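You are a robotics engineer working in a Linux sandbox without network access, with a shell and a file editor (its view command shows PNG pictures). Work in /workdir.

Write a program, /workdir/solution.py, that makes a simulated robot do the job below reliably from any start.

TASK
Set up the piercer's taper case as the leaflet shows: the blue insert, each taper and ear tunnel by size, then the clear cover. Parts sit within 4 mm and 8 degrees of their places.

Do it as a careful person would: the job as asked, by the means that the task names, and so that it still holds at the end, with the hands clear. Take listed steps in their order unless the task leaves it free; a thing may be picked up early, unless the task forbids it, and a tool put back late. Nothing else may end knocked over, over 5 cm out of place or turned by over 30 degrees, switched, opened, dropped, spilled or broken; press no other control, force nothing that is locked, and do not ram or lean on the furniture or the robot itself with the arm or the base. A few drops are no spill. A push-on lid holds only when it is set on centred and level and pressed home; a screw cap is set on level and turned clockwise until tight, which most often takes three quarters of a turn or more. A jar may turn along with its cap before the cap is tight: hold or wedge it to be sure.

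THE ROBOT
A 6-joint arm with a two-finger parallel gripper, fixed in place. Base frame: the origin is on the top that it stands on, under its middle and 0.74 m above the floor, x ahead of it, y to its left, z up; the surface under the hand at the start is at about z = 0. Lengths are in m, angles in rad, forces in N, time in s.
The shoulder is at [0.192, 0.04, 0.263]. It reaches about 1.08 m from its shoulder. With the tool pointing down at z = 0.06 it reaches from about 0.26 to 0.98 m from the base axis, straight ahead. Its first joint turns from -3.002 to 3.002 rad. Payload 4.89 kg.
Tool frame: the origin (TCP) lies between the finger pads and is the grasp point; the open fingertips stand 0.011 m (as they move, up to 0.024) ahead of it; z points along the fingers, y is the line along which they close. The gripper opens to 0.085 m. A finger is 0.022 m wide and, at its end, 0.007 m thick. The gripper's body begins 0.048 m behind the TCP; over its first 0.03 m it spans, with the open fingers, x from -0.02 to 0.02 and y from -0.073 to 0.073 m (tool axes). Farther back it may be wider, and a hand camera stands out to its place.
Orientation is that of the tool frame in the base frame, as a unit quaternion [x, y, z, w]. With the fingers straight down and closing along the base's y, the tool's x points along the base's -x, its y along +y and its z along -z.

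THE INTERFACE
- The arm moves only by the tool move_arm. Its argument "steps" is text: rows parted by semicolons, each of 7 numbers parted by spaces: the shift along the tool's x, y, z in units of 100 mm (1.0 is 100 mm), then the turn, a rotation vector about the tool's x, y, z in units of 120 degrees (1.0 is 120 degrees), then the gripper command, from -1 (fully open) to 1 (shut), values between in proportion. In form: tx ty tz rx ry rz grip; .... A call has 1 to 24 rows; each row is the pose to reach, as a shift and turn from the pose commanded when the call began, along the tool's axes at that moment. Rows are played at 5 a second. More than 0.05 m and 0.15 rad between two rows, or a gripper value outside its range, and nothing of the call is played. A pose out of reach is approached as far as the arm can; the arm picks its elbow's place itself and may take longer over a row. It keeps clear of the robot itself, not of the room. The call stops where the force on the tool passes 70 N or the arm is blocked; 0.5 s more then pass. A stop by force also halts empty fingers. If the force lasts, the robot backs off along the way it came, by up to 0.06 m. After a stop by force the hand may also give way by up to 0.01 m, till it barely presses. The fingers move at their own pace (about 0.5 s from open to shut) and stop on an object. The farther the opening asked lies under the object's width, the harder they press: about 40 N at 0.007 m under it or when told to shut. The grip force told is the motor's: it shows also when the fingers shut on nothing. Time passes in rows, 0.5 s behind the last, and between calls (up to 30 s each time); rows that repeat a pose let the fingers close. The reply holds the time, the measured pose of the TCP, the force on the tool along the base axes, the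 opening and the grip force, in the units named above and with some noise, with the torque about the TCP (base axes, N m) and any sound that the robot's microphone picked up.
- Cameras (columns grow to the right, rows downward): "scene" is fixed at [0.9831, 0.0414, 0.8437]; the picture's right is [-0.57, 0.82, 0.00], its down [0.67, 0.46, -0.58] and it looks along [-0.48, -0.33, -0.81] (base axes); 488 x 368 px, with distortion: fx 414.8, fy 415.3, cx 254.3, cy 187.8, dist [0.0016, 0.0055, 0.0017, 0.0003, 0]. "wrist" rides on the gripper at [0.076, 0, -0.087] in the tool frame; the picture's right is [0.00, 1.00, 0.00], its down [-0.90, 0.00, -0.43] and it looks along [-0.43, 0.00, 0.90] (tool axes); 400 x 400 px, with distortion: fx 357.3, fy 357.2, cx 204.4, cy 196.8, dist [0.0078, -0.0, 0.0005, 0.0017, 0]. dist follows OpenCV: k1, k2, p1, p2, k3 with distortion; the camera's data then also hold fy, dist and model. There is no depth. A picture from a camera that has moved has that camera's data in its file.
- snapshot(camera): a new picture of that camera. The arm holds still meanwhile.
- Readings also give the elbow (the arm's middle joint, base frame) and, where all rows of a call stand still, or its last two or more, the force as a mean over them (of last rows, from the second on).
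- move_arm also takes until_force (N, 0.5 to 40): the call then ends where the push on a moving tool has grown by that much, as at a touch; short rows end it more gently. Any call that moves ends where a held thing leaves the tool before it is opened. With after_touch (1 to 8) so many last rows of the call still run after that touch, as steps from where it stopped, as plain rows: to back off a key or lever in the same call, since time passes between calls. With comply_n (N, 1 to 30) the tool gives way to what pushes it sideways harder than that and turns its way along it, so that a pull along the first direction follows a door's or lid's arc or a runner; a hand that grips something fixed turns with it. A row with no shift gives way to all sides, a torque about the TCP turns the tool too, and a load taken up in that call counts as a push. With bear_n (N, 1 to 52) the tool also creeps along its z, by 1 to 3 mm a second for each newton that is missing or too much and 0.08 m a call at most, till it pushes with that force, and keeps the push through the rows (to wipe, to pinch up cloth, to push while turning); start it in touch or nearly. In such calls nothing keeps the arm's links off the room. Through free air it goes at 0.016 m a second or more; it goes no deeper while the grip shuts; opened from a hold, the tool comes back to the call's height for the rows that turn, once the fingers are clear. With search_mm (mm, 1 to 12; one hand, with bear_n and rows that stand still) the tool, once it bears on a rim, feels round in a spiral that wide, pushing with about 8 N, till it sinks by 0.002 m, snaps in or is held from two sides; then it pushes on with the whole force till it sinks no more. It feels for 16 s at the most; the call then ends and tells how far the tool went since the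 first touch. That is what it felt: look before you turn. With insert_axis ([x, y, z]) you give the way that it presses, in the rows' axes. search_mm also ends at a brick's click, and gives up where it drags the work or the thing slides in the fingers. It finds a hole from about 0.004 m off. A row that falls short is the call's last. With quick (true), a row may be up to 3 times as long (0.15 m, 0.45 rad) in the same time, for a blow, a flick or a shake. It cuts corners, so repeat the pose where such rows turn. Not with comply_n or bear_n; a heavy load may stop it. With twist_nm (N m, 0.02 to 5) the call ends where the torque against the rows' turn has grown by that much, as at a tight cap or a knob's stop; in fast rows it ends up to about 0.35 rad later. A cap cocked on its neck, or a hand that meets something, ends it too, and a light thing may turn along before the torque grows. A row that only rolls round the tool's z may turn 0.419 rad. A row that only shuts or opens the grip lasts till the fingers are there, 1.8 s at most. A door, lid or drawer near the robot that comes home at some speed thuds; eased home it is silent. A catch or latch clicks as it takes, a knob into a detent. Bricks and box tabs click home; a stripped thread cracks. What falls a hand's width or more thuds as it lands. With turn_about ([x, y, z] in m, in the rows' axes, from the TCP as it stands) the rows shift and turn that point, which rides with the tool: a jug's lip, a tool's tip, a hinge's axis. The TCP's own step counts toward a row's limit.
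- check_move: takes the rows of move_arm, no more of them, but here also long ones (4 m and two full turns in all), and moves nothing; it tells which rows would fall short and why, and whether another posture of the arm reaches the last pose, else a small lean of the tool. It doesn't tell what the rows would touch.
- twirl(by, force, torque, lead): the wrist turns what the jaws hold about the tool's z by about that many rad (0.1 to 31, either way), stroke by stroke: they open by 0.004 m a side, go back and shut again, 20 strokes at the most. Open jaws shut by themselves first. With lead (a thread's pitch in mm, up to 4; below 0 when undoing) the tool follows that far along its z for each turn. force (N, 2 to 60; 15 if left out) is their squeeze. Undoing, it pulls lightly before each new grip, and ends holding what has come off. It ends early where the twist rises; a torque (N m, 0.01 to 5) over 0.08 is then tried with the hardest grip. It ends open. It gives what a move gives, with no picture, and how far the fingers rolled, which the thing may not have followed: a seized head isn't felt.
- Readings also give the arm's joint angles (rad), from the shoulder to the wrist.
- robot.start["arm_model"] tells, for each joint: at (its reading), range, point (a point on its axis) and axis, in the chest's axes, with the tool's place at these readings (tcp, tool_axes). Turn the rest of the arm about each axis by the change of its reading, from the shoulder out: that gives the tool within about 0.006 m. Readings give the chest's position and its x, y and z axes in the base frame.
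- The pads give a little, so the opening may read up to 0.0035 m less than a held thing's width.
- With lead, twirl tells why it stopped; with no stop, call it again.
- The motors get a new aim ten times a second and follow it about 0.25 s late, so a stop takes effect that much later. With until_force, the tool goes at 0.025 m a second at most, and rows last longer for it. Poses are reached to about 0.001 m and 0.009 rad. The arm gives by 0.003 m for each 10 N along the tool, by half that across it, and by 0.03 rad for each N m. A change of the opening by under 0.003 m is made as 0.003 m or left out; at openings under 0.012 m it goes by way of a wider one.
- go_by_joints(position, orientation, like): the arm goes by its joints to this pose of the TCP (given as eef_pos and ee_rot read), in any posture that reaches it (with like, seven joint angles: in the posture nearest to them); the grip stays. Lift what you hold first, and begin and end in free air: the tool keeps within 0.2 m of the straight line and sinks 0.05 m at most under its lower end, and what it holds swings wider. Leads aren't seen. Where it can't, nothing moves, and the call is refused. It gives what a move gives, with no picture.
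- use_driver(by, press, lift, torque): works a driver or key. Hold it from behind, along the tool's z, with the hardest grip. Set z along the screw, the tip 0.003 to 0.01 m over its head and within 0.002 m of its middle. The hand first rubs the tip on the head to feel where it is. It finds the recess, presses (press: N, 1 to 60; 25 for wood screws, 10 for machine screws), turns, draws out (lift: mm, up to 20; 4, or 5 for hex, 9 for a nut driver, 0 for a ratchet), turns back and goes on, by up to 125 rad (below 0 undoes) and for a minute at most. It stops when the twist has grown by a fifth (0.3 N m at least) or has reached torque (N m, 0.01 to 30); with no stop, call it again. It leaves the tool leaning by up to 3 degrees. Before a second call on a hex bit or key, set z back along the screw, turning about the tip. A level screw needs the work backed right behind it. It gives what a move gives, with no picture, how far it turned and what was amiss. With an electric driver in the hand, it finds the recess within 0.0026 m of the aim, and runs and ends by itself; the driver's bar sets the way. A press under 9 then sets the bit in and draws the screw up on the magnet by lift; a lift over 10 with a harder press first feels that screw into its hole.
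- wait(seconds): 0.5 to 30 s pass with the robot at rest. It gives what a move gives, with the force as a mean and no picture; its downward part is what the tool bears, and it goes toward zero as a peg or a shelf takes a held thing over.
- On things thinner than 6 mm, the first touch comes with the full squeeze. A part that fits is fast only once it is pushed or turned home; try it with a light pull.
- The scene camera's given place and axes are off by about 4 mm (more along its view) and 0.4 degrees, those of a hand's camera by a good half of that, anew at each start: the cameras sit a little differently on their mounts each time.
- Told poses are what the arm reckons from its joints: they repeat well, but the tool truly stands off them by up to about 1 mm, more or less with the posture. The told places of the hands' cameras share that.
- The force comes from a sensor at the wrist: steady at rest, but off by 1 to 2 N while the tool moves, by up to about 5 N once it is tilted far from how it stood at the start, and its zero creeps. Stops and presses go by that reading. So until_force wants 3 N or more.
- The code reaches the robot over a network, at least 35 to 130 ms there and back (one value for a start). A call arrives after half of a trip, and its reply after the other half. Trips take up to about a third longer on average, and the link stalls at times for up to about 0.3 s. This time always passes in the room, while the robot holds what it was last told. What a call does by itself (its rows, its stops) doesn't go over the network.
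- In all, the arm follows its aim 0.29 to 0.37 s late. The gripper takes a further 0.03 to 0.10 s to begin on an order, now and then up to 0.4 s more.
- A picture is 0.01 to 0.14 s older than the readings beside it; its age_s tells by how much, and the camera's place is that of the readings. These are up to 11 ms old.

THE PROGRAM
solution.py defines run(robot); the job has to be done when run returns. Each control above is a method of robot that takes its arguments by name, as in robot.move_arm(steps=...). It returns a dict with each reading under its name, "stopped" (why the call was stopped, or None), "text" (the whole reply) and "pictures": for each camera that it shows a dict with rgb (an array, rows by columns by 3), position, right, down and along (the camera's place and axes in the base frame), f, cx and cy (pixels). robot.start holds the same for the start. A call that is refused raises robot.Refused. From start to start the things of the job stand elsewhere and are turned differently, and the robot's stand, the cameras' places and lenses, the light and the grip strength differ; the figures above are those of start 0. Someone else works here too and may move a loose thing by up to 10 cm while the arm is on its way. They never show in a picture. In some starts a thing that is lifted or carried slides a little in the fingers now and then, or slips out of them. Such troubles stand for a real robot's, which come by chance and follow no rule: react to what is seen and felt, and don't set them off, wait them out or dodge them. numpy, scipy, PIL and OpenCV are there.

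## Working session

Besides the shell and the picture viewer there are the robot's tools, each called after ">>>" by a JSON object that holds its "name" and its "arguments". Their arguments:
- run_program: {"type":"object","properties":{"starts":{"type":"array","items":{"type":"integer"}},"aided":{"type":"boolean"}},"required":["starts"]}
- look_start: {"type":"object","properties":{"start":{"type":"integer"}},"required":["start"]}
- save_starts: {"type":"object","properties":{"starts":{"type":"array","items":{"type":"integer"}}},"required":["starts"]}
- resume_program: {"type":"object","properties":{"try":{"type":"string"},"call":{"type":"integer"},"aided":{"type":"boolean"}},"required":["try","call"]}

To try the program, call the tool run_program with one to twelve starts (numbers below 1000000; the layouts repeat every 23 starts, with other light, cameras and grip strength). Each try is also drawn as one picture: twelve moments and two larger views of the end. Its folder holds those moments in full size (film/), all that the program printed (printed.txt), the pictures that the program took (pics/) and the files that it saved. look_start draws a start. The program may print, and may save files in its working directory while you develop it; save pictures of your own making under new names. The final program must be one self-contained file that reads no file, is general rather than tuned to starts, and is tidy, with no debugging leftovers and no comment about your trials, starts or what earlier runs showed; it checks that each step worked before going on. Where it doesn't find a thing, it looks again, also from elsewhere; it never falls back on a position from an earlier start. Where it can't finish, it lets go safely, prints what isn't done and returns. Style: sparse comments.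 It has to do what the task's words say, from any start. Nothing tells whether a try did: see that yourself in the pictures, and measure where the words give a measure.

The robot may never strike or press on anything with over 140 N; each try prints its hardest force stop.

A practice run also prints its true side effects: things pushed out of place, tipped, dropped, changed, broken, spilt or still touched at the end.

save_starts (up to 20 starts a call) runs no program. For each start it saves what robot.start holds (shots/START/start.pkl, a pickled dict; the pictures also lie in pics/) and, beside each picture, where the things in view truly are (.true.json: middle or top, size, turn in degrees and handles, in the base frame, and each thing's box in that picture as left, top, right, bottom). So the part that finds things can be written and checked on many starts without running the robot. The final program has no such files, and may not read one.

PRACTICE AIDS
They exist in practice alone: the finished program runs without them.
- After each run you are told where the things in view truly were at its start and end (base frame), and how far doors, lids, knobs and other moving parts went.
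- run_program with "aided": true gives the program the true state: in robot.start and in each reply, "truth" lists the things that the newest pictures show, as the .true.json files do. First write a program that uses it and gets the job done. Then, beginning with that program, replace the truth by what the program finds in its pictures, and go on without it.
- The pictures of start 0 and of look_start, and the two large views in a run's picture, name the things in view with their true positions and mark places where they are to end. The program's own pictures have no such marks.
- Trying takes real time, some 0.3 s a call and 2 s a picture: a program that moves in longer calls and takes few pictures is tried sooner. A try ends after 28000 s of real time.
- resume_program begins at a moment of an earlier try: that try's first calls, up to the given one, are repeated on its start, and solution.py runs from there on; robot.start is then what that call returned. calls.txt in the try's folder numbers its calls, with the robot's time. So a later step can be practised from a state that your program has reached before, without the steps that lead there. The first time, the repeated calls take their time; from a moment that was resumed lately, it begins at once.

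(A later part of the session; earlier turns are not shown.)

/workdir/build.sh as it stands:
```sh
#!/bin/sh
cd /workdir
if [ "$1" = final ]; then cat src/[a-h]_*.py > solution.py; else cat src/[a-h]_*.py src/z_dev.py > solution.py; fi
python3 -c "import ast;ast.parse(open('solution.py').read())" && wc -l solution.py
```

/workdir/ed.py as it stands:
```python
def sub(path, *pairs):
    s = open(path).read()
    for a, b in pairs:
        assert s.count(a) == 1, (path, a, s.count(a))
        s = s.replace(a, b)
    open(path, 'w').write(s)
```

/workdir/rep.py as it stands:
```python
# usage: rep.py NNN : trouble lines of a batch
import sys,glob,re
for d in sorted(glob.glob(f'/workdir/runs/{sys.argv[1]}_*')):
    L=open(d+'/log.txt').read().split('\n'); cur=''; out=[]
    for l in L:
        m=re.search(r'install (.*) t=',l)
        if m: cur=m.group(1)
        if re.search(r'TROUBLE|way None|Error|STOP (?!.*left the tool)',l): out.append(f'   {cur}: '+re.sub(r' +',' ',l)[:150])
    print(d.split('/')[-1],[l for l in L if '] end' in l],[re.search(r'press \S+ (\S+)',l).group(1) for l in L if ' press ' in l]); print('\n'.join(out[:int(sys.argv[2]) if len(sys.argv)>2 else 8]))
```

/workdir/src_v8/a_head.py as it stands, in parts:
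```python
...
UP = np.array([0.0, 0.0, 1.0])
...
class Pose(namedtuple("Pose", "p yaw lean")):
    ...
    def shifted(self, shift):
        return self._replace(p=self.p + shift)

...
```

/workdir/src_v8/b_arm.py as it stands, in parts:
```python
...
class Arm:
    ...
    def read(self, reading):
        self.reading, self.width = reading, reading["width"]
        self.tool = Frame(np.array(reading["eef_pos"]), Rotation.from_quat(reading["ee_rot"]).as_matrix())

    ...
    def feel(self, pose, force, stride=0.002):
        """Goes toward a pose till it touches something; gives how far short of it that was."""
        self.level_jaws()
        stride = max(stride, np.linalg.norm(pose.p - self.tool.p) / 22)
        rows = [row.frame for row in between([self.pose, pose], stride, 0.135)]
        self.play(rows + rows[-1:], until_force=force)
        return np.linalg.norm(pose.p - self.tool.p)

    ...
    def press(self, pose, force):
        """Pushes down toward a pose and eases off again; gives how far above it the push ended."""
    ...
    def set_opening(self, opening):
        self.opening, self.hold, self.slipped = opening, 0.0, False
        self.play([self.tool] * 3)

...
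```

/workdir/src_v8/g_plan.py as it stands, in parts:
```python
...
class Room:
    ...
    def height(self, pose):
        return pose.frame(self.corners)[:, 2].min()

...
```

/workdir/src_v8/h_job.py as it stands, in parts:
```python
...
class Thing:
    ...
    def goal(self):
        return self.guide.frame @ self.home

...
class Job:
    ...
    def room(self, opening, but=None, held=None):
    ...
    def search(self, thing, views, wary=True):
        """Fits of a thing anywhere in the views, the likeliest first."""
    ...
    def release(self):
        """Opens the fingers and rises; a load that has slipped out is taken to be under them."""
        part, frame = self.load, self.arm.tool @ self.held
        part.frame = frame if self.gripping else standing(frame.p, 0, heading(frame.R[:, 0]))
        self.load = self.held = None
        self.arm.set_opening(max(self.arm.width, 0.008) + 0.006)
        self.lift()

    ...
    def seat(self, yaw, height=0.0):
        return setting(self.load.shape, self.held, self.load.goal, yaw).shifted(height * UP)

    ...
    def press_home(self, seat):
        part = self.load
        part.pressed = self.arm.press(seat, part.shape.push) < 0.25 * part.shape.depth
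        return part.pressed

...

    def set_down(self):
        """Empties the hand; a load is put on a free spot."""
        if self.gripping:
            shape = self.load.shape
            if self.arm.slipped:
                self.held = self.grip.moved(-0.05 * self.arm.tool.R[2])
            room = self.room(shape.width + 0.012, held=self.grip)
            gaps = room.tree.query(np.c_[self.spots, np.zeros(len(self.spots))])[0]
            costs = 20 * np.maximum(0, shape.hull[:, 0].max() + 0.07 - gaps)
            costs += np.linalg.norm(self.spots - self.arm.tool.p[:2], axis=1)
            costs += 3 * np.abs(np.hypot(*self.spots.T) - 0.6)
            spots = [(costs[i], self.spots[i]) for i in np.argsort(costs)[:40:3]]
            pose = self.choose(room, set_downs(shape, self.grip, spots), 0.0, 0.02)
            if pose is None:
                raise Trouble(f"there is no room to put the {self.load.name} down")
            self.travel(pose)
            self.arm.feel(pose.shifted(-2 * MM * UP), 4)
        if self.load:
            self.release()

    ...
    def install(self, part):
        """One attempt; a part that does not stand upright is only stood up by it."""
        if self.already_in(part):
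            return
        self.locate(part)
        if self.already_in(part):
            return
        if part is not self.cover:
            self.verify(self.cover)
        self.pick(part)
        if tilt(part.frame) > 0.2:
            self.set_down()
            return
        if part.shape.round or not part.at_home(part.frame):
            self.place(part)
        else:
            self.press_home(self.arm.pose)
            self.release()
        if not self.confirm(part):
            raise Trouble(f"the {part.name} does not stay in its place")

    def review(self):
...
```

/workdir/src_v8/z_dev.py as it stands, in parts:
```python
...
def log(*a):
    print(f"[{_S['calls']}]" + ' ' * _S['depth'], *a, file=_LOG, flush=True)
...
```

```bash
cd /workdir && cat drops.py; python3 - <<'E'
import glob,re,numpy as np
for d in sorted(glob.glob('/workdir/runs/0[23]*/log.txt')):
    tag=d.split('/')[-2]
    if tag[:3] not in ('020','023','028','036','037','038'): continue
    L=open(d).read().split('\n'); cur=''
    for i,l in enumerate(L):
        m=re.search(r'install (.*) t=',l)
        if m: cur=m.group(1)
        if 'the load slipped' in l and 'TROUBLE' in l and 'taper' in cur:
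            at=re.search(r'w (\S+) at \[(.*)\]',l); p=np.array(at.group(2).split(),float)
            fin=None
            for l2 in L[i:i+60]:
                m=re.search(r'located %s \((.*?)\) tilt (\d+)'%cur,l2)
                if m: fin=np.array(m.group(1).split(','),float); tl=m.group(2); break
            print(tag,cur,'w',at.group(1),p,'->',fin,None if fin is None else (int(np.linalg.norm((fin-p)[:2])),tl))
E
```

```text
rng=np.random.default_rng(SEED)
def attempt(P, f):
    j.chosen=[]; P.attempts+=1
    try:
        j.set_down(); f(P); j.shunned=[]
    except Trouble as e:
        j.shunned+=j.chosen; log('FAILED',e)
def rel(P):
    t=_S['truth'][P.name]; c=_S['truth']['case']; d=(np.array(t['centre'])-c['centre'])@spin(np.radians(c['yaw']))
    return f"at {(d+[0,0,.007])*1e3} tilt {t['tilt']} yaw {(t['yaw']-c['yaw']+180)%360-180}"
def drop(P):
    j.locate(P); j.pick(P); P.placed=False
    if tilt(P.frame)>0.2: j.set_down(); return
    xy=rng.uniform([-.12,-.07],[.12,.07]); w=j.case.frame(np.r_[xy,0]); u=np.r_[spokes(12)[rng.integers(12),:2],0]
    pose=j.room(a.width,held=j.held).lifted(unwound(a.pose._replace(p=np.r_[w[:2],0])),0.105)
    j.travel(pose.shifted(-.04*u)); a.move(pose.shifted(-.04*u)); a.opening=a.width+.005; a.hold=0
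    a.move(pose.shifted(-.02*u),pose,pose.shifted(.02*u))
    P.frame=standing(w,0); j.load=j.held=None; P.dropped=xy
for P in PARTS:
    stuck=False
    for k in range(N):
        P.dropped=None
        for _ in range(3):
            if P.dropped is None: attempt(P,drop)
        if P.dropped is None: break
        c0=_S['calls']; P.attempts=0; P.misses=[]; first=None; j.shunned=[]
        for n in range(6):
            if first is None:
                try: j.locate(P)
                except Trouble: pass
                first=rel(P)
            attempt(P,j.install)
            if P.placed: break
        log('DROP',P.name,P.dropped*1e3,'call',c0,'landed',first,'->','ok' if P.placed else 'STUCK '+rel(P),n+1)
        if not P.placed: break
    for _ in range(3):
        if not P.placed and P.dropped is None: attempt(P,j.install)
020_start15 14 mm taper w 0.0 [ 714.4 -204.8  148.5] -> [ 713.3 -236.4    7.9] (31, '90')
020_start22 14 mm taper w 0.0 [ 854.  -240.4  123.9] -> [976.2  32.1   7.7] (298, '91')
020_start8 14 mm taper w 0.0 [ 726.  -190.3  149.4] -> [ 707.1 -132.5   15.6] (60, '100')
023_start88 14 mm taper w 6.8 [ 910.7 -264.1  147.5] -> [ 579.7 -298.4   37.4] (332, '0')
028_start93 14 mm taper w 0.0 [ 748.8 -148.4  145.5] -> None None
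028_start93 16 mm taper w 0.0 [ 843.9 -131.4  121.1] -> [ 868.3 -138.3   44.8] (25, '0')
028_start96 16 mm taper w 0.0 [ 695.2 -130.1  123.4] -> [ 650.4 -135.7   27.3] (45, '92')
036_start146 14 mm taper w 11.2 [ 982.3 -241.5  148.8] -> [ 557.5 -319.2   37.4] (431, '0')
037_start160 14 mm taper w 0.0 [ 953.9 -296.5  124.6] -> [ 969.8 -302.1   43.4] (16, '0')
038_start163 18 mm taper w 0.0 [ 963.1 -277.3  146.6] -> [ 969.7 -278.7   46.2] (6, '0')
038_start167 14 mm taper w 0.0 [ 790.8 -232.7  147.6] -> [ 808.6 -238.    55.5] (18, '0')
038_start171 14 mm taper w 0.0 [ 898.7 -224.5  146.4] -> None None
```

```bash
cd /workdir && python3 - <<'E'
from ed import sub
sub('src/h_job.py',('''    def set_down(self):
''','''    def tamp(self, part):
        """Pushes a block home with shut fingers, since a grip may hold it cocked in its seat."""
        self.arm.set_opening(0.0)
        pose = self.arm.pose
        pose = pose.shifted((part.goal(part.shape.high)[2] - self.room(0.0).height(pose)) * UP)
        self.arm.feel(pose, 4)
        self.arm.press(pose, 30)

    def set_down(self):
'''),('''            self.press_home(self.arm.pose)
            self.release()
''','''            self.press_home(self.arm.pose)
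            self.release()
        if part is self.insert:
            self.tamp(part)
'''))
E
./build.sh
```

```text
1707 solution.py
```

>>> {"name": "run_program", "arguments": {"starts": [160,169,173,174,175,176,177,178,179,180,181,182], "aided": true}}

```text
start 160: the program ran to its end; ended at 1234 s after 596 calls; force stops 0; side effects: none; picture: runs/041_start160/film.png
truly, at the start (base frame, m): taper case middle [0.684, -0.134, 0.007], turned 45.0 degrees; taper insert middle [0.692, -0.335, 0.008], turned 13.0 degrees; taper middle [0.923, -0.269, 0.041], turned -167.0 degrees; ear tunnel middle [0.46, -0.228, 0.014], turned -180.0 degrees; taper middle [0.882, -0.338, 0.042], turned -167.0 degrees; ear tunnel middle [0.499, -0.119, 0.008], turned -110.0 degrees; taper middle [0.991, -0.313, 0.044], turned -167.0 degrees; ear tunnel middle [0.412, -0.062, 0.008], turned 17.0 degrees; taper middle [0.978, -0.256, 0.045], turned -167.0 degrees; ear tunnel middle [0.386, -0.229, 0.014], turned -164.0 degrees; taper middle [0.936, -0.325, 0.047], turned -167.0 degrees; ear tunnel middle [0.514, -0.228, 0.014], turned -180.0 degrees; taper middle [0.864, -0.091, 0.042], turned 83.0 degrees; ear tunnel middle [0.513, -0.057, 0.008], turned 8.0 degrees; case cover middle [0.424, -0.334, 0.058], turned 178.0 degrees; drip board middle [0.46, -0.201, 0.003], turned -180.0 degrees
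truly, at the end (base frame, m): taper case middle [0.683, -0.135, 0.007], turned 45.0 degrees; taper insert middle [0.668, -0.119, 0.012], turned 45.0 degrees; taper middle [0.606, -0.18, 0.039], turned 168.0 degrees; ear tunnel middle [0.637, -0.214, 0.012], turned 62.0 degrees; taper middle [0.629, -0.158, 0.04], turned -106.0 degrees; ear tunnel middle [0.66, -0.191, 0.012], turned -179.0 degrees; taper middle [0.653, -0.134, 0.042], turned 33.0 degrees; ear tunnel middle [0.684, -0.167, 0.012], turned -35.0 degrees; taper middle [0.678, -0.11, 0.043], turned 43.0 degrees; ear tunnel middle [0.709, -0.143, 0.012], turned 52.0 degrees; taper middle [0.703, -0.084, 0.045], turned 103.0 degrees; ear tunnel middle [0.734, -0.117, 0.012], turned 49.0 degrees; taper middle [0.729, -0.058, 0.046], turned -99.0 degrees; ear tunnel middle [0.76, -0.091, 0.012], turned 12.0 degrees; case cover middle [0.683, -0.135, 0.062], turned -135.0 degrees; drying rack middle [0.93, -0.297, 0.009], turned -167.0 degrees
Trying again, as the load slipped.
The case is set up.

start 169: the program ran to its end; ended at 1192 s after 588 calls; force stops 0; side effects: none; picture: runs/041_start169/film.png
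truly, at the start (base frame, m): taper case middle [0.664, -0.157, 0.007], turned 85.0 degrees; taper insert middle [0.7, -0.325, 0.008], turned 180.0 degrees; taper middle [0.962, -0.178, 0.041], turned 170.0 degrees; ear tunnel middle [0.46, -0.228, 0.014], turned -180.0 degrees; taper middle [0.897, -0.225, 0.042], turned 170.0 degrees; ear tunnel middle [0.536, -0.085, 0.008], turned 117.0 degrees; taper middle [1.007, -0.245, 0.044], turned 170.0 degrees; ear tunnel middle [0.363, -0.209, 0.008], turned 97.0 degrees; taper middle [1.017, -0.188, 0.045], turned 170.0 degrees; ear tunnel middle [0.348, -0.16, 0.008], turned -119.0 degrees; taper middle [0.952, -0.235, 0.047], turned 170.0 degrees; ear tunnel middle [0.514, -0.228, 0.014], turned -180.0 degrees; taper middle [0.813, -0.135, 0.042], turned -102.0 degrees; ear tunnel middle [0.487, -0.025, 0.008], turned -84.0 degrees; case cover middle [0.439, -0.393, 0.058], turned 157.0 degrees; twine reel middle [0.34, -0.56, 0.03], turned 130.0 degrees
truly, at the end (base frame, m): taper case middle [0.663, -0.154, 0.007], turned 85.0 degrees; taper insert middle [0.642, -0.152, 0.012], turned 85.0 degrees; taper middle [0.635, -0.239, 0.039], turned 45.0 degrees; ear tunnel middle [0.679, -0.244, 0.012], turned 125.0 degrees; taper middle [0.637, -0.208, 0.04], turned -106.0 degrees; ear tunnel middle [0.682, -0.212, 0.012], turned 136.0 degrees; taper middle [0.641, -0.173, 0.042], turned 59.0 degrees; ear tunnel middle [0.685, -0.178, 0.012], turned -11.0 degrees; taper middle [0.643, -0.139, 0.043], turned 120.0 degrees; ear tunnel middle [0.688, -0.144, 0.012], turned -103.0 degrees; taper middle [0.647, -0.103, 0.045], turned 74.0 degrees; ear tunnel middle [0.692, -0.107, 0.012], turned 175.0 degrees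; taper middle [0.65, -0.066, 0.046], turned -16.0 degrees; ear tunnel middle [0.695, -0.071, 0.012], turned -54.0 degrees; case cover middle [0.664, -0.152, 0.062], turned 85.0 degrees; drip board middle [0.46, -0.201, 0.003], turned -180.0 degrees
Trying again, as the load slipped.
The case is set up.

start 173: the program ran to its end; ended at 1101 s after 535 calls; force stops 0; side effects: none; picture: runs/041_start173/film.png
truly, at the start (base frame, m): taper case middle [0.521, -0.085, 0.007], turned -106.0 degrees; taper insert middle [0.501, -0.294, 0.008], turned -171.0 degrees; taper middle [0.76, -0.251, 0.041], turned -170.0 degrees; ear tunnel middle [0.27, -0.262, 0.014], turned -19.0 degrees; taper middle [0.715, -0.317, 0.042], turned -170.0 degrees; ear tunnel middle [0.398, -0.041, 0.008], turned -96.0 degrees; taper middle [0.825, -0.298, 0.044], turned -170.0 degrees; ear tunnel middle [0.125, -0.276, 0.008], turned -7.0 degrees; taper middle [0.815, -0.241, 0.045], turned -170.0 degrees; ear tunnel middle [0.236, -0.284, 0.014], turned -164.0 degrees; taper middle [0.77, -0.308, 0.047], turned -170.0 degrees; ear tunnel middle [0.34, -0.253, 0.014], turned -164.0 degrees; taper middle [0.678, -0.058, 0.042], turned -126.0 degrees; ear tunnel middle [0.273, -0.069, 0.008], turned 176.0 degrees; case cover middle [0.294, -0.452, 0.058], turned -88.0 degrees; drip board middle [0.28, -0.242, 0.003], turned -164.0 degrees
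truly, at the end (base frame, m): taper case middle [0.522, -0.083, 0.007], turned -106.0 degrees; taper insert middle [0.543, -0.089, 0.012], turned -106.0 degrees; taper middle [0.568, -0.004, 0.039], turned -66.0 degrees; ear tunnel middle [0.523, 0.009, 0.012], turned -35.0 degrees; taper middle [0.558, -0.036, 0.04], turned 98.0 degrees; ear tunnel middle [0.514, -0.022, 0.012], turned -88.0 degrees; taper middle [0.549, -0.068, 0.042], turned -67.0 degrees; ear tunnel middle [0.504, -0.055, 0.012], turned 21.0 degrees; taper middle [0.539, -0.101, 0.043], turned -96.0 degrees; ear tunnel middle [0.494, -0.088, 0.012], turned -160.0 degrees; taper middle [0.529, -0.136, 0.045], turned 99.0 degrees; ear tunnel middle [0.485, -0.123, 0.012], turned 173.0 degrees; taper middle [0.518, -0.172, 0.046], turned -37.0 degrees; ear tunnel middle [0.474, -0.158, 0.012], turned -81.0 degrees; case cover middle [0.522, -0.081, 0.062], turned -106.0 degrees; drip board middle [0.28, -0.242, 0.003], turned -164.0 degrees
The case is set up.

start 174: the program ran to its end; ended at 1085 s after 574 calls; force stops 0; side effects: none; picture: runs/041_start174/film.png
truly, at the start (base frame, m): taper case middle [0.616, -0.19, 0.007], turned 179.0 degrees; taper insert middle [0.651, -0.338, 0.008], turned -26.0 degrees; taper middle [0.877, -0.246, 0.041], turned 167.0 degrees; ear tunnel middle [0.335, -0.199, 0.014], turned -52.0 degrees; taper middle [0.81, -0.29, 0.042], turned 167.0 degrees; ear tunnel middle [0.422, -0.174, 0.014], turned 76.0 degrees; taper middle [0.919, -0.315, 0.044], turned 167.0 degrees; ear tunnel middle [0.274, -0.279, 0.008], turned 167.0 degrees; taper middle [0.932, -0.258, 0.045], turned 167.0 degrees; ear tunnel middle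 [0.301, -0.184, 0.014], turned 64.0 degrees; taper middle [0.864, -0.302, 0.047], turned 167.0 degrees; ear tunnel middle [0.459, -0.204, 0.012], turned 152.0 degrees; taper middle [0.751, -0.031, 0.042], turned -7.0 degrees; ear tunnel middle [0.35, -0.126, 0.014], turned 12.0 degrees; case cover middle [0.342, -0.39, 0.058], turned -166.0 degrees; drip board middle [0.378, -0.173, 0.003], turned 165.0 degrees
truly, at the end (base frame, m): taper case middle [0.616, -0.19, 0.007], turned 179.0 degrees; taper insert middle [0.616, -0.212, 0.012], turned 178.0 degrees; taper middle [0.704, -0.214, 0.039], turned -135.0 degrees; ear tunnel middle [0.704, -0.168, 0.012], turned -160.0 degrees; taper middle [0.672, -0.213, 0.04], turned -134.0 degrees; ear tunnel middle [0.672, -0.167, 0.012], turned 100.0 degrees; taper middle [0.638, -0.212, 0.042], turned -134.0 degrees; ear tunnel middle [0.638, -0.167, 0.012], turned -138.0 degrees; taper middle [0.603, -0.212, 0.043], turned 105.0 degrees; ear tunnel middle [0.603, -0.166, 0.012], turned -93.0 degrees; taper middle [0.567, -0.21, 0.045], turned -104.0 degrees; ear tunnel middle [0.567, -0.165, 0.012], turned 147.0 degrees; taper middle [0.53, -0.21, 0.046], turned -98.0 degrees; ear tunnel middle [0.53, -0.164, 0.012], turned 0.0 degrees; case cover middle [0.617, -0.19, 0.062], turned 179.0 degrees; drying rack middle [0.871, -0.274, 0.009], turned 167.0 degrees
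Trying again, as the load slipped.
Trying again, as the load slipped.
Trying again, as the load slipped.
The case is set up.

start 175: the program ran to its end; ended at 1214 s after 629 calls; force stops 0; side effects: none; picture: runs/041_start175/film.png
truly, at the start (base frame, m): taper case middle [0.579, -0.074, 0.007], turned -65.0 degrees; taper insert middle [0.551, -0.333, 0.008], turned -30.0 degrees; taper middle [0.842, -0.175, 0.041], turned 177.0 degrees; ear tunnel middle [0.339, -0.242, 0.014], turned -169.0 degrees; taper middle [0.783, -0.229, 0.042], turned 177.0 degrees; ear tunnel middle [0.435, -0.036, 0.008], turned -107.0 degrees; taper middle [0.894, -0.236, 0.044], turned 177.0 degrees; ear tunnel middle [0.265, -0.061, 0.008], turned -115.0 degrees; taper middle [0.898, -0.178, 0.045], turned 177.0 degrees; ear tunnel middle [0.286, -0.253, 0.014], turned -169.0 degrees; taper middle [0.838, -0.232, 0.047], turned 177.0 degrees; ear tunnel middle [0.403, -0.229, 0.014], turned 144.0 degrees; taper middle [0.74, -0.073, 0.042], turned -96.0 degrees; ear tunnel middle [0.357, -0.02, 0.008], turned 37.0 degrees; case cover middle [0.267, -0.399, 0.058], turned 179.0 degrees
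truly, at the end (base frame, m): taper case middle [0.581, -0.075, 0.007], turned -64.0 degrees; taper insert middle [0.601, -0.066, 0.012], turned -64.0 degrees; taper middle [0.564, 0.012, 0.039], turned -98.0 degrees; ear tunnel middle [0.521, -0.007, 0.012], turned -133.0 degrees; taper middle [0.577, -0.016, 0.04], turned -98.0 degrees; ear tunnel middle [0.535, -0.035, 0.012], turned 97.0 degrees; taper middle [0.591, -0.047, 0.042], turned 67.0 degrees; ear tunnel middle [0.549, -0.066, 0.012], turned 141.0 degrees; taper middle [0.607, -0.078, 0.043], turned 67.0 degrees; ear tunnel middle [0.565, -0.098, 0.012], turned -148.0 degrees; taper middle [0.623, -0.11, 0.045], turned -97.0 degrees; ear tunnel middle [0.58, -0.13, 0.012], turned 164.0 degrees; taper middle [0.639, -0.144, 0.046], turned -9.0 degrees; ear tunnel middle [0.597, -0.163, 0.012], turned 67.0 degrees; case cover middle [0.582, -0.077, 0.062], turned 116.0 degrees; drying rack middle [0.84, -0.204, 0.009], turned 177.0 degrees
Trying again, as the load slipped.
Trying again, as the 10 mm ear tunnel is no longer where it was.
The case is set up.

start 176: the program ran to its end; ended at 1298 s after 664 calls; force stops 0; side effects: none; picture: runs/041_start176/film.png
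truly, at the start (base frame, m): taper case middle [0.616, -0.164, 0.007], turned 92.0 degrees; taper insert middle [0.646, -0.329, 0.008], turned 0.0 degrees; taper middle [0.932, -0.19, 0.041], turned 177.0 degrees; ear tunnel middle [0.509, -0.282, 0.008], turned 39.0 degrees; taper middle [0.873, -0.244, 0.042], turned 177.0 degrees; ear tunnel middle [0.497, -0.163, 0.01], turned -23.0 degrees; taper middle [0.984, -0.251, 0.044], turned 177.0 degrees; ear tunnel middle [0.31, -0.299, 0.008], turned 54.0 degrees; taper middle [0.988, -0.193, 0.045], turned 177.0 degrees; ear tunnel middle [0.385, -0.255, 0.014], turned -94.0 degrees; taper middle [0.928, -0.248, 0.047], turned 177.0 degrees; ear tunnel middle [0.473, -0.211, 0.014], turned -58.0 degrees; taper middle [0.843, -0.126, 0.042], turned 117.0 degrees; ear tunnel middle [0.41, -0.146, 0.012], turned 113.0 degrees; case cover middle [0.443, -0.464, 0.058], turned 93.0 degrees
truly, at the end (base frame, m): taper case middle [0.615, -0.16, 0.007], turned 92.0 degrees; taper insert middle [0.594, -0.162, 0.012], turned 92.0 degrees; taper middle [0.597, -0.249, 0.039], turned -121.0 degrees; ear tunnel middle [0.642, -0.247, 0.012], turned -152.0 degrees; taper middle [0.596, -0.217, 0.04], turned -92.0 degrees; ear tunnel middle [0.641, -0.215, 0.012], turned -174.0 degrees; taper middle [0.595, -0.183, 0.042], turned 78.0 degrees; ear tunnel middle [0.64, -0.182, 0.012], turned 31.0 degrees; taper middle [0.593, -0.149, 0.043], turned 119.0 degrees; ear tunnel middle [0.638, -0.147, 0.012], turned -98.0 degrees; taper middle [0.591, -0.113, 0.045], turned -97.0 degrees; ear tunnel middle [0.637, -0.11, 0.012], turned -56.0 degrees; taper middle [0.59, -0.075, 0.046], turned 29.0 degrees; ear tunnel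 middle [0.636, -0.073, 0.012], turned 45.0 degrees; case cover middle [0.615, -0.159, 0.062], turned 92.0 degrees; drip board middle [0.411, -0.206, 0.003], turned -174.0 degrees
Trying again, as the insert is no longer where it was.
Trying again, as the load slipped.
Trying again, as the load slipped.
The case is set up.

start 177: the program ran to its end; ended at 1113 s after 579 calls; force stops 0; side effects: none; picture: runs/041_start177/film.png
truly, at the start (base frame, m): taper case middle [0.564, -0.11, 0.007], turned -89.0 degrees; taper insert middle [0.585, -0.341, 0.008], turned 168.0 degrees; taper middle [0.858, -0.295, 0.041], turned 157.0 degrees; ear tunnel middle [0.35, -0.189, 0.014], turned 76.0 degrees; taper middle [0.784, -0.327, 0.042], turned 157.0 degrees; ear tunnel middle [0.383, -0.079, 0.007], turned 0.0 degrees; taper middle [0.887, -0.371, 0.044], turned 157.0 degrees; taper middle [0.909, -0.317, 0.045], turned 157.0 degrees; taper middle [0.835, -0.349, 0.047], turned 157.0 degrees; ear tunnel middle [0.415, -0.177, 0.014], turned 176.0 degrees; taper middle [0.733, -0.122, 0.042], turned 28.0 degrees; ear tunnel middle [0.351, -0.088, 0.013], turned -149.0 degrees; case cover middle [0.309, -0.367, 0.058], turned 1.0 degrees; drip board middle [0.363, -0.146, 0.003], turned 176.0 degrees
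truly, at the end (base frame, m): taper case middle [0.564, -0.112, 0.007], turned -89.0 degrees; taper insert middle [0.586, -0.111, 0.012], turned -89.0 degrees; taper middle [0.584, -0.024, 0.039], turned -126.0 degrees; ear tunnel middle [0.538, -0.024, 0.012], turned 47.0 degrees; taper middle [0.585, -0.055, 0.04], turned 67.0 degrees; ear tunnel middle [0.538, -0.056, 0.012], turned 102.0 degrees; taper middle [0.585, -0.089, 0.042], turned -127.0 degrees; ear tunnel middle [0.539, -0.09, 0.012], turned 53.0 degrees; taper middle [0.586, -0.124, 0.043], turned -112.0 degrees; ear tunnel middle [0.54, -0.125, 0.012], turned -28.0 degrees; taper middle [0.587, -0.16, 0.045], turned -112.0 degrees; ear tunnel middle [0.541, -0.161, 0.012], turned 153.0 degrees; taper middle [0.588, -0.197, 0.046], turned 119.0 degrees; ear tunnel middle [0.542, -0.198, 0.012], turned -13.0 degrees; case cover middle [0.564, -0.113, 0.062], turned -89.0 degrees; drip board middle [0.363, -0.146, 0.003], turned 176.0 degrees
The case is set up.

start 178: the program ran to its end; ended at 1078 s after 555 calls; force stops 0; side effects: none; picture: runs/041_start178/film.png
truly, at the start (base frame, m): taper case middle [0.646, -0.21, 0.007], turned 171.0 degrees; taper insert middle [0.641, -0.356, 0.008], turned -177.0 degrees; taper middle [0.923, -0.178, 0.041], turned 148.0 degrees; ear tunnel middle [0.41, -0.228, 0.014], turned -180.0 degrees; taper middle [0.845, -0.197, 0.042], turned 148.0 degrees; ear tunnel middle [0.47, -0.092, 0.008], turned -87.0 degrees; taper middle [0.939, -0.257, 0.044], turned 148.0 degrees; ear tunnel middle [0.353, -0.058, 0.008], turned -98.0 degrees; taper middle [0.97, -0.208, 0.045], turned 148.0 degrees; ear tunnel middle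 [0.301, -0.175, 0.008], turned 57.0 degrees; taper middle [0.892, -0.227, 0.047], turned 148.0 degrees; ear tunnel middle [0.463, -0.262, 0.011], turned -122.0 degrees; taper middle [0.857, -0.131, 0.048], turned 23.0 degrees; ear tunnel middle [0.393, -0.034, 0.008], turned 21.0 degrees; case cover middle [0.399, -0.403, 0.058], turned 178.0 degrees; twine reel middle [0.29, -0.56, 0.03], turned 130.0 degrees
truly, at the end (base frame, m): taper case middle [0.642, -0.21, 0.007], turned 171.0 degrees; taper insert middle [0.64, -0.232, 0.012], turned 171.0 degrees; taper middle [0.726, -0.246, 0.039], turned -146.0 degrees; ear tunnel middle [0.733, -0.2, 0.012], turned -172.0 degrees; taper middle [0.695, -0.24, 0.04], turned -146.0 degrees; ear tunnel middle [0.701, -0.195, 0.012], turned -106.0 degrees; taper middle [0.662, -0.235, 0.042], turned -146.0 degrees; ear tunnel middle [0.668, -0.19, 0.012], turned -46.0 degrees; taper middle [0.626, -0.23, 0.043], turned -160.0 degrees; ear tunnel middle [0.633, -0.184, 0.012], turned 169.0 degrees; taper middle [0.591, -0.224, 0.045], turned -117.0 degrees; ear tunnel middle [0.598, -0.179, 0.012], turned -11.0 degrees; taper middle [0.554, -0.219, 0.046], turned 118.0 degrees; ear tunnel middle [0.561, -0.174, 0.012], turned 62.0 degrees; case cover middle [0.641, -0.209, 0.062], turned 171.0 degrees; drying rack middle [0.908, -0.202, 0.009], turned 148.0 degrees
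Trying again, as the insert is no longer where it was.
The case is set up.

start 179: the program ran to its end; ended at 1206 s after 622 calls; force stops 0; side effects: none; picture: runs/041_start179/film.png
truly, at the start (base frame, m): taper case middle [0.709, -0.142, 0.007], turned 1.0 degrees; taper insert middle [0.687, -0.3, 0.008], turned -176.0 degrees; taper middle [0.944, -0.213, 0.041], turned 179.0 degrees; ear tunnel middle [0.562, -0.201, 0.008], turned 158.0 degrees; taper middle [0.887, -0.27, 0.042], turned 179.0 degrees; ear tunnel middle [0.533, -0.272, 0.008], turned -163.0 degrees; taper middle [0.999, -0.272, 0.044], turned 179.0 degrees; ear tunnel middle [0.34, -0.066, 0.008], turned 20.0 degrees; taper middle [1.0, -0.214, 0.045], turned 179.0 degrees; ear tunnel middle [0.379, -0.197, 0.011], turned 19.0 degrees; taper middle [0.943, -0.271, 0.047], turned 179.0 degrees; ear tunnel middle [0.47, -0.199, 0.011], turned -171.0 degrees; taper middle [0.926, -0.112, 0.042], turned -3.0 degrees; ear tunnel middle [0.403, -0.146, 0.014], turned -121.0 degrees; case cover middle [0.421, -0.386, 0.058], turned -13.0 degrees; drip board middle [0.421, -0.138, 0.003], turned 178.0 degrees
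truly, at the end (base frame, m): taper case middle [0.708, -0.141, 0.007], turned 1.0 degrees; taper insert middle [0.708, -0.12, 0.012], turned 1.0 degrees; taper middle [0.621, -0.122, 0.039], turned -59.0 degrees; ear tunnel middle [0.62, -0.167, 0.012], turned 22.0 degrees; taper middle [0.653, -0.121, 0.04], turned 45.0 degrees; ear tunnel middle [0.652, -0.167, 0.012], turned -147.0 degrees; taper middle [0.687, -0.12, 0.042], turned -14.0 degrees; ear tunnel middle [0.687, -0.165, 0.012], turned -180.0 degrees; taper middle [0.722, -0.119, 0.043], turned 31.0 degrees; ear tunnel middle [0.721, -0.165, 0.012], turned 176.0 degrees; taper middle [0.758, -0.119, 0.045], turned -14.0 degrees; ear tunnel middle [0.757, -0.164, 0.012], turned -8.0 degrees; taper middle [0.794, -0.117, 0.046], turned -92.0 degrees; ear tunnel middle [0.795, -0.163, 0.012], turned -89.0 degrees; case cover middle [0.707, -0.141, 0.062], turned 1.0 degrees; drying rack middle [0.943, -0.242, 0.009], turned 179.0 degrees
Trying again, as the 14 mm ear tunnel is no longer where it was.
The case is set up.

start 180: the program ran to its end; ended at 1042 s after 517 calls; force stops 0; side effects: none; picture: runs/041_start180/film.png
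truly, at the start (base frame, m): taper case middle [0.648, -0.152, 0.007], turned -60.0 degrees; taper insert middle [0.621, -0.341, 0.008], turned -177.0 degrees; taper middle [0.883, -0.207, 0.041], turned 171.0 degrees; ear tunnel middle [0.413, -0.256, 0.014], turned 179.0 degrees; taper middle [0.819, -0.255, 0.042], turned 171.0 degrees; ear tunnel middle [0.501, -0.16, 0.008], turned -110.0 degrees; taper middle [0.929, -0.273, 0.044], turned 171.0 degrees; ear tunnel middle [0.385, -0.127, 0.008], turned -158.0 degrees; taper middle [0.938, -0.216, 0.045], turned 171.0 degrees; ear tunnel middle [0.39, -0.261, 0.014], turned 46.0 degrees; taper middle [0.874, -0.264, 0.047], turned 171.0 degrees; ear tunnel middle [0.504, -0.231, 0.008], turned -107.0 degrees; taper middle [0.878, -0.134, 0.042], turned -74.0 degrees; ear tunnel middle [0.473, -0.106, 0.008], turned 64.0 degrees; case cover middle [0.349, -0.354, 0.058], turned 179.0 degrees; drip board middle [0.413, -0.229, 0.003], turned 179.0 degrees
truly, at the end (base frame, m): taper case middle [0.65, -0.152, 0.007], turned -60.0 degrees; taper insert middle [0.669, -0.141, 0.012], turned -60.0 degrees; taper middle [0.625, -0.066, 0.039], turned -98.0 degrees; ear tunnel middle [0.585, -0.089, 0.012], turned -78.0 degrees; taper middle [0.641, -0.094, 0.04], turned -100.0 degrees; ear tunnel middle [0.601, -0.116, 0.012], turned 25.0 degrees; taper middle [0.658, -0.122, 0.042], turned -99.0 degrees; ear tunnel middle [0.618, -0.146, 0.012], turned 148.0 degrees; taper middle [0.675, -0.153, 0.043], turned -100.0 degrees; ear tunnel middle [0.635, -0.175, 0.012], turned 134.0 degrees; taper middle [0.693, -0.185, 0.045], turned -100.0 degrees; ear tunnel middle [0.654, -0.207, 0.012], turned -108.0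 degrees; taper middle [0.711, -0.216, 0.046], turned 15.0 degrees; ear tunnel middle [0.672, -0.239, 0.012], turned 100.0 degrees; case cover middle [0.65, -0.153, 0.062], turned 120.0 degrees; drying rack middle [0.878, -0.235, 0.009], turned 171.0 degrees
The case is set up.

start 181: the program ran to its end; ended at 1212 s after 615 calls; force stops 0; side effects: none; picture: runs/041_start181/film.png
truly, at the start (base frame, m): taper case middle [0.497, -0.137, 0.007], turned -83.0 degrees; taper insert middle [0.493, -0.33, 0.008], turned 169.0 degrees; taper middle [0.802, -0.242, 0.041], turned 143.0 degrees; ear tunnel middle [0.198, -0.279, 0.014], turned -167.0 degrees; taper middle [0.722, -0.255, 0.042], turned 143.0 degrees; ear tunnel middle [0.366, -0.132, 0.008], turned -16.0 degrees; taper middle [0.811, -0.322, 0.044], turned 143.0 degrees; ear tunnel middle [0.174, -0.218, 0.011], turned -1.0 degrees; taper middle [0.847, -0.276, 0.045], turned 143.0 degrees; ear tunnel middle [0.136, -0.287, 0.008], turned 145.0 degrees; taper middle [0.767, -0.288, 0.047], turned 143.0 degrees; ear tunnel middle [0.304, -0.255, 0.014], turned -94.0 degrees; taper middle [0.6, -0.034, 0.042], turned 64.0 degrees; ear tunnel middle [0.251, -0.194, 0.012], turned -156.0 degrees; case cover middle [0.248, -0.42, 0.058], turned -179.0 degrees; twine reel middle [0.14, -0.56, 0.03], turned 130.0 degrees
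truly, at the end (base frame, m): taper case middle [0.497, -0.137, 0.007], turned -82.0 degrees; taper insert middle [0.519, -0.135, 0.012], turned -83.0 degrees; taper middle [0.507, -0.048, 0.039], turned -118.0 degrees; ear tunnel middle [0.462, -0.053, 0.012], turned 171.0 degrees; taper middle [0.512, -0.08, 0.04], turned 45.0 degrees; ear tunnel middle [0.466, -0.085, 0.012], turned -54.0 degrees; taper middle [0.517, -0.113, 0.042], turned -135.0 degrees; ear tunnel middle [0.471, -0.118, 0.012], turned 165.0 degrees; taper middle [0.52, -0.148, 0.043], turned -135.0 degrees; ear tunnel middle [0.475, -0.154, 0.012], turned -174.0 degrees; taper middle [0.525, -0.183, 0.045], turned 41.0 degrees; ear tunnel middle [0.48, -0.189, 0.012], turned -111.0 degrees; taper middle [0.531, -0.221, 0.046], turned 147.0 degrees; ear tunnel middle [0.485, -0.225, 0.012], turned -46.0 degrees; case cover middle [0.498, -0.138, 0.062], turned 98.0 degrees; leaflet middle [0.684, -0.494, 0.133], turned -176.0 degrees
Trying again, as the load slipped.
Trying again, as the insert is no longer where it was.
The case is set up.

start 182: the program ran to its end; ended at 939 s after 509 calls; force stops 0; side effects: none; picture: runs/041_start182/film.png
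truly, at the start (base frame, m): taper case middle [0.609, -0.232, 0.007], turned -179.0 degrees; taper insert middle [0.595, -0.347, 0.008], turned -5.0 degrees; taper middle [0.874, -0.279, 0.041], turned 144.0 degrees; ear tunnel middle [0.38, -0.255, 0.014], turned 51.0 degrees; taper middle [0.795, -0.293, 0.042], turned 144.0 degrees; ear tunnel middle [0.585, -0.009, 0.008], turned -115.0 degrees; taper middle [0.885, -0.359, 0.044], turned 144.0 degrees; ear tunnel middle [0.32, -0.138, 0.008], turned -2.0 degrees; taper middle [0.919, -0.312, 0.045], turned 144.0 degrees; ear tunnel middle [0.213, -0.254, 0.008], turned 110.0 degrees; taper middle [0.84, -0.326, 0.047], turned 144.0 degrees; ear tunnel middle [0.417, -0.271, 0.014], turned -1.0 degrees; taper middle [0.662, -0.024, 0.042], turned -75.0 degrees; ear tunnel middle [0.451, -0.055, 0.008], turned -163.0 degrees; case cover middle [0.32, -0.363, 0.058], turned -178.0 degrees; twine reel middle [0.24, -0.56, 0.03], turned 130.0 degrees
truly, at the end (base frame, m): taper case middle [0.61, -0.232, 0.007], turned -179.0 degrees; taper insert middle [0.611, -0.254, 0.012], turned -179.0 degrees; taper middle [0.699, -0.253, 0.039], turned 54.0 degrees; ear tunnel middle [0.698, -0.207, 0.012], turned 37.0 degrees; taper middle [0.666, -0.254, 0.04], turned -125.0 degrees; ear tunnel middle [0.666, -0.207, 0.012], turned -114.0 degrees; taper middle [0.632, -0.253, 0.042], turned -125.0 degrees; ear tunnel middle [0.632, -0.208, 0.012], turned -34.0 degrees; taper middle [0.598, -0.253, 0.043], turned -123.0 degrees; ear tunnel middle [0.597, -0.209, 0.012], turned 101.0 degrees; taper middle [0.562, -0.255, 0.045], turned -125.0 degrees; ear tunnel middle [0.561, -0.209, 0.012], turned 25.0 degrees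; taper middle [0.525, -0.255, 0.046], turned 15.0 degrees; ear tunnel middle [0.523, -0.21, 0.012], turned -126.0 degrees; case cover middle [0.611, -0.232, 0.062], turned -179.0 degrees; drying rack middle [0.857, -0.302, 0.009], turned 144.0 degrees
The case is set up.
```

```bash
cd /workdir; python3 rep.py 041 6; grep -h "press 30" runs/041*/log.txt | cut -c1-100; for s in 176 178 181; do grep -B3 "insert is no longer" runs/041_start$s/log.txt | cut -c1-170; done; grep -h "seated insert" runs/041*/log.txt | cut -c1-190
```

```text
041_start160 ['[596] end 1234.2 cpu=73'] ['0.6', '0.6', '0.1']
   20 mm taper: [273] TROUBLE in place : the load slipped w 0.0 at [791.3 -72.7 121.3]
041_start169 ['[588] end 1192.2 cpu=76'] ['0.9', '0.2', '0.0']
   10 mm ear tunnel: [298] TROUBLE in place : the load slipped w 0.0 at [ 470.1 -228.7 130.1]
041_start173 ['[535] end 1100.8 cpu=67'] ['-0.0', '-0.3', '-0.1']

041_start174 ['[574] end 1085.0 cpu=74'] ['0.6', '-0.7', '-0.3']
   14 mm ear tunnel: [360] TROUBLE in feel : the load slipped w 0.0 at [ 636.6 -167.1 90.2]
   18 mm ear tunnel: [422] TROUBLE in set_down : the load slipped w 0.0 at [579.2 -52.8 82. ]
   18 mm ear tunnel: [452] TROUBLE in place : the load slipped w 0.0 at [606.8 -76.9 80.8]
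041_start175 ['[629] end 1214.3 cpu=74'] ['0.6', '0.1', '0.9']
   10 mm ear tunnel: [305] TROUBLE in place : the load slipped w 0.0 at [520.1 -4.6 80.1]
   10 mm ear tunnel: [350] TROUBLE in pick : the 10 mm ear tunnel is no longer where it was w 24.3 at [ 526.7 -294.7 58.7]
041_start176 ['[664] end 1297.9 cpu=86'] ['0.9', '-0.2', '4.8', '0.9']
   insert: [63] TROUBLE in pick : the insert is no longer where it was w 49.0 at [ 645.7 -329.7 60.2]
   insert: [92] TROUBLE in place : the load slipped w 0.0 at [ 719.7 -317.8 84.5]
   20 mm ear tunnel: [530] TROUBLE in set_down : the load slipped w 0.0 at [ 515.4 -272. 82.1]
041_start177 ['[579] end 1113.1 cpu=71'] ['0.5', '-0.2', '-0.3']

041_start178 ['[555] end 1077.5 cpu=75'] ['0.0', '0.6', '-0.3']
   insert: [63] TROUBLE in pick : the insert is no longer where it was w 49.3 at [ 642. -356.5 60.2]
041_start179 ['[622] end 1205.8 cpu=76'] ['1.1', '-0.0', '-0.2']
   14 mm ear tunnel: [382] TROUBLE in pick : the 14 mm ear tunnel is no longer where it was w 28.4 at [ 539.2 -260.5 61. ]
041_start180 ['[517] end 1042.0 cpu=79'] ['-0.0', '-0.2', '-0.2']

041_start181 ['[615] end 1212.3 cpu=76'] ['0.0', '0.2', '-0.0']
   insert: [69] TROUBLE in place : the load slipped w 0.0 at [ 494.8 -316.9 84.4]
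   insert: [83] TROUBLE in pick : the insert is no longer where it was w 49.1 at [ 494.6 -328.5 60.2]
041_start182 ['[509] end 939.1 cpu=66'] ['-0.2', '-0.4', '-0.2']

[88]  press 30 0.6 [[-8.5, 3.4, 27.0], [-0.1, 0.2, 0.6]]
[88]  press 30 0.2 [[-8.4, 3.4, 27.6], [0.1, -0.5, 0.9]]
[89]  press 30 -0.3 [[-8.0, 2.7, 31.1], [0.1, -0.4, 0.7]]
[90]  press 30 -0.7 [[-7.4, 4.2, 24.8], [0.0, 0.0, 0.4]]
[88]  press 30 0.1 [[-8.7, 2.3, 28.9], [-0.4, -0.4, 0.7]]
[142]  press 30 -0.2 [[-8.2, 4.6, 29.3], [-0.3, 0.1, 1.0]]
[88]  press 30 -0.2 [[-5.5, 3.9, 29.6], [2.4, 0.3, 0.5]]
[110]  press 30 0.6 [[-8.5, 5.0, 29.8], [0.2, 0.1, 0.7]]
[90]  press 30 -0.0 [[-8.1, 3.1, 26.0], [0.0, -0.2, 0.8]]
[92]  press 30 -0.2 [[-8.5, 3.5, 26.9], [0.3, -0.1, 0.9]]
[132]  press 30 0.2 [[-4.1, 5.6, 30.1], [0.3, 0.0, 0.4]]
[89]  press 30 -0.4 [[-8.9, 4.2, 28.0], [0.2, -0.8, 1.1]]
[60]   chose (645.6,-329.2,29.5) yaw -180 lean 0 gap 11.1
[62]   TRUTH insert moved [0.646, -0.329, 0.008] -> [0.739, -0.341, 0.008] tilt 0
[63]   track insert False q -0.01 (645.6,-329.2,7.5) yaw 0.4 tilt 0.0 err [-93.4  11.8  -0.5] true yaw 0.0 tilt 0
[63]   TROUBLE in pick : the insert is no longer where it was w 49.0 at [ 645.7 -329.7   60.2]
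[60]   chose (641.6,-356.2,29.5) yaw 4 lean 0 gap 21.6
[62]   TRUTH insert moved [0.641, -0.356, 0.008] -> [0.715, -0.349, 0.008] tilt 0
[63]   track insert True q 0.42 (645.4,-353.1,7.5) yaw -176.9 tilt 0.0 err [-69.6  -4.1  -0.5] true yaw -177.0 tilt 0
[63]   TROUBLE in pick : the insert is no longer where it was w 49.3 at [ 642.  -356.5   60.2]
[80]   chose (494.9,-327.7,29.5) yaw -11 lean 0 gap 21.6
[82]   TRUTH insert moved [0.494, -0.328, 0.008] -> [0.538, -0.347, 0.008] tilt 0
[83]   track insert False q 0.01 (494.9,-327.7,7.5) yaw 169.3 tilt 0.0 err [-43.1  19.3  -0.5] true yaw 169.0 tilt 0
[83]   TROUBLE in pick : the insert is no longer where it was w 49.1 at [ 494.6 -328.5   60.2]
[95]  seated insert True q 0.81 (669.3,-118.3,11.5) yaw 45.0 tilt 0.0 err [-0.7 -0.3 -0.5] true yaw 45.0 tilt 0 off [ 0.8 -0.8  0. ]
[95]  seated insert True q 0.76 (643.0,-154.2,11.5) yaw 84.8 tilt 0.0 err [ 1.  -0.2 -0.5] true yaw 85.0 tilt 0 off [-0.3 -0.8  0. ]
[96]  seated insert True q 0.82 (542.0,-90.9,11.5) yaw -106.2 tilt 0.0 err [-0.   1.1 -0.5] true yaw -106.0 tilt 0 off [0.3 0.5 0. ]
[97]  seated insert True q 0.86 (613.7,-211.3,11.5) yaw 178.5 tilt 0.0 err [-1.3  0.7 -0.5] true yaw 179.0 tilt 0 off [-0.8 -0.4  0. ]
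[95]  seated insert True q 0.82 (600.0,-65.6,11.5) yaw -64.4 tilt 0.0 err [-0.  -0.6 -0.5] true yaw -65.0 tilt 0 off [0.9 0.2 0. ]
[150]  seated insert True q 0.78 (593.6,-164.3,11.5) yaw 92.4 tilt 0.0 err [-0.4 -0.3 -0.5] true yaw 92.0 tilt 0 off [-0.8 -0.8  0. ]
[95]  seated insert True q 0.82 (586.3,-110.0,11.5) yaw -89.0 tilt 0.0 err [ 0.3 -0.  -0.5] true yaw -89.0 tilt 0 off [0.1 0.3 0. ]
[117]  seated insert True q 0.78 (641.7,-232.1,11.5) yaw 171.3 tilt 0.0 err [ 0.7 -0.1 -0.5] true yaw 171.0 tilt 0 off [-0.7 -0.   0. ]
[97]  seated insert True q 0.83 (710.5,-119.5,11.5) yaw 1.5 tilt 0.0 err [ 0.5  0.5 -0.5] true yaw 1.0 tilt 0 off [ 0.9 -0.9  0. ]
[99]  seated insert True q 0.81 (668.9,-140.4,11.5) yaw -60.5 tilt 0.0 err [-0.1  0.6 -0.5] true yaw -60.0 tilt 0 off [0.2 0.2 0. ]
[139]  seated insert True q 0.87 (519.8,-133.8,11.5) yaw -82.4 tilt 0.0 err [ 0.8  0.2 -0.5] true yaw -83.0 tilt 0 off [0.4 0.1 0. ]
[96]  seated insert True q 0.80 (610.9,-254.5,11.5) yaw -179.3 tilt 0.0 err [ 0.9 -0.5 -0.5] true yaw -179.0 tilt 0 off [-0.6 -0.2  0. ]
```

```bash
cd /workdir && rm -rf src_v9 && cp -r src src_v9 && ./build.sh final && awk 'length>120' solution.py; python3 - <<'E'
import ast,re,collections
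src=open('/workdir/solution.py').read(); t=ast.parse(src)
words=collections.Counter(re.findall(r'[A-Za-z_]\w*',src))
names=set()
for n in ast.walk(t):
    if isinstance(n,(ast.FunctionDef,ast.ClassDef)): names.add(n.name)
    if isinstance(n,ast.Name) and isinstance(n.ctx,ast.Store): names.add(n.id)
    if isinstance(n,ast.Attribute) and isinstance(n.ctx,ast.Store): names.add(n.attr)
    if isinstance(n,ast.arg): names.add(n.arg)
    if isinstance(n,ast.alias): names.add(n.asname or n.name)
print('used once:',[n for n in names if words[n]<2])
print(re.findall(r'.*(?:truth|open\(|pickle|log\().*',src))
E
grep -n "#" solution.py | cut -c1-150; md5sum solution.py
```

```text
1611 solution.py
used once: ['__call__', 'run', '__matmul__']
['            self.layers = {tint: np.dstack([amount / tint.strength, np.log(image + 0.08)]).astype(np.float32)}']
83:# ---------------------------------------------------------------- the arm
86:GIVE = 0.37 * MM  # how far the tool falls short of its aim for each newton
117:    # The first three joints keep the arm off the robot's body within these ranges.
245:# ---------------------------------------------------------------- pictures
369:# ---------------------------------------------------------------- the things
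371:# Edges: the thing's tint ends, anything changes, it is darker inside, a dark line, a bright line.
625:        ringed = self.steel or np.linalg.norm(eye) < 0.35  # from afar the rings blur, and colour tells more
647:# ---------------------------------------------------------------- fitting a shape to pictures
766:# ---------------------------------------------------------------- finding things
873:# ---------------------------------------------------------------- planning
1059:# ---------------------------------------------------------------- the job
1062:# From roomy to cramped: the jaws' extra opening, the least gap round the hand, and whether a shallow grip will do.
1065:# How far the leading corner is outward and above the rim, and how much higher the block is across and along from it.
1125:    # ------------------------------------------------------------ getting about
1168:    # ------------------------------------------------------------ looking
1212:    # ------------------------------------------------------------ finding
1340:    # ------------------------------------------------------------ handling
8b11fd84e5b48ada62883058cf46f8df  solution.py
```

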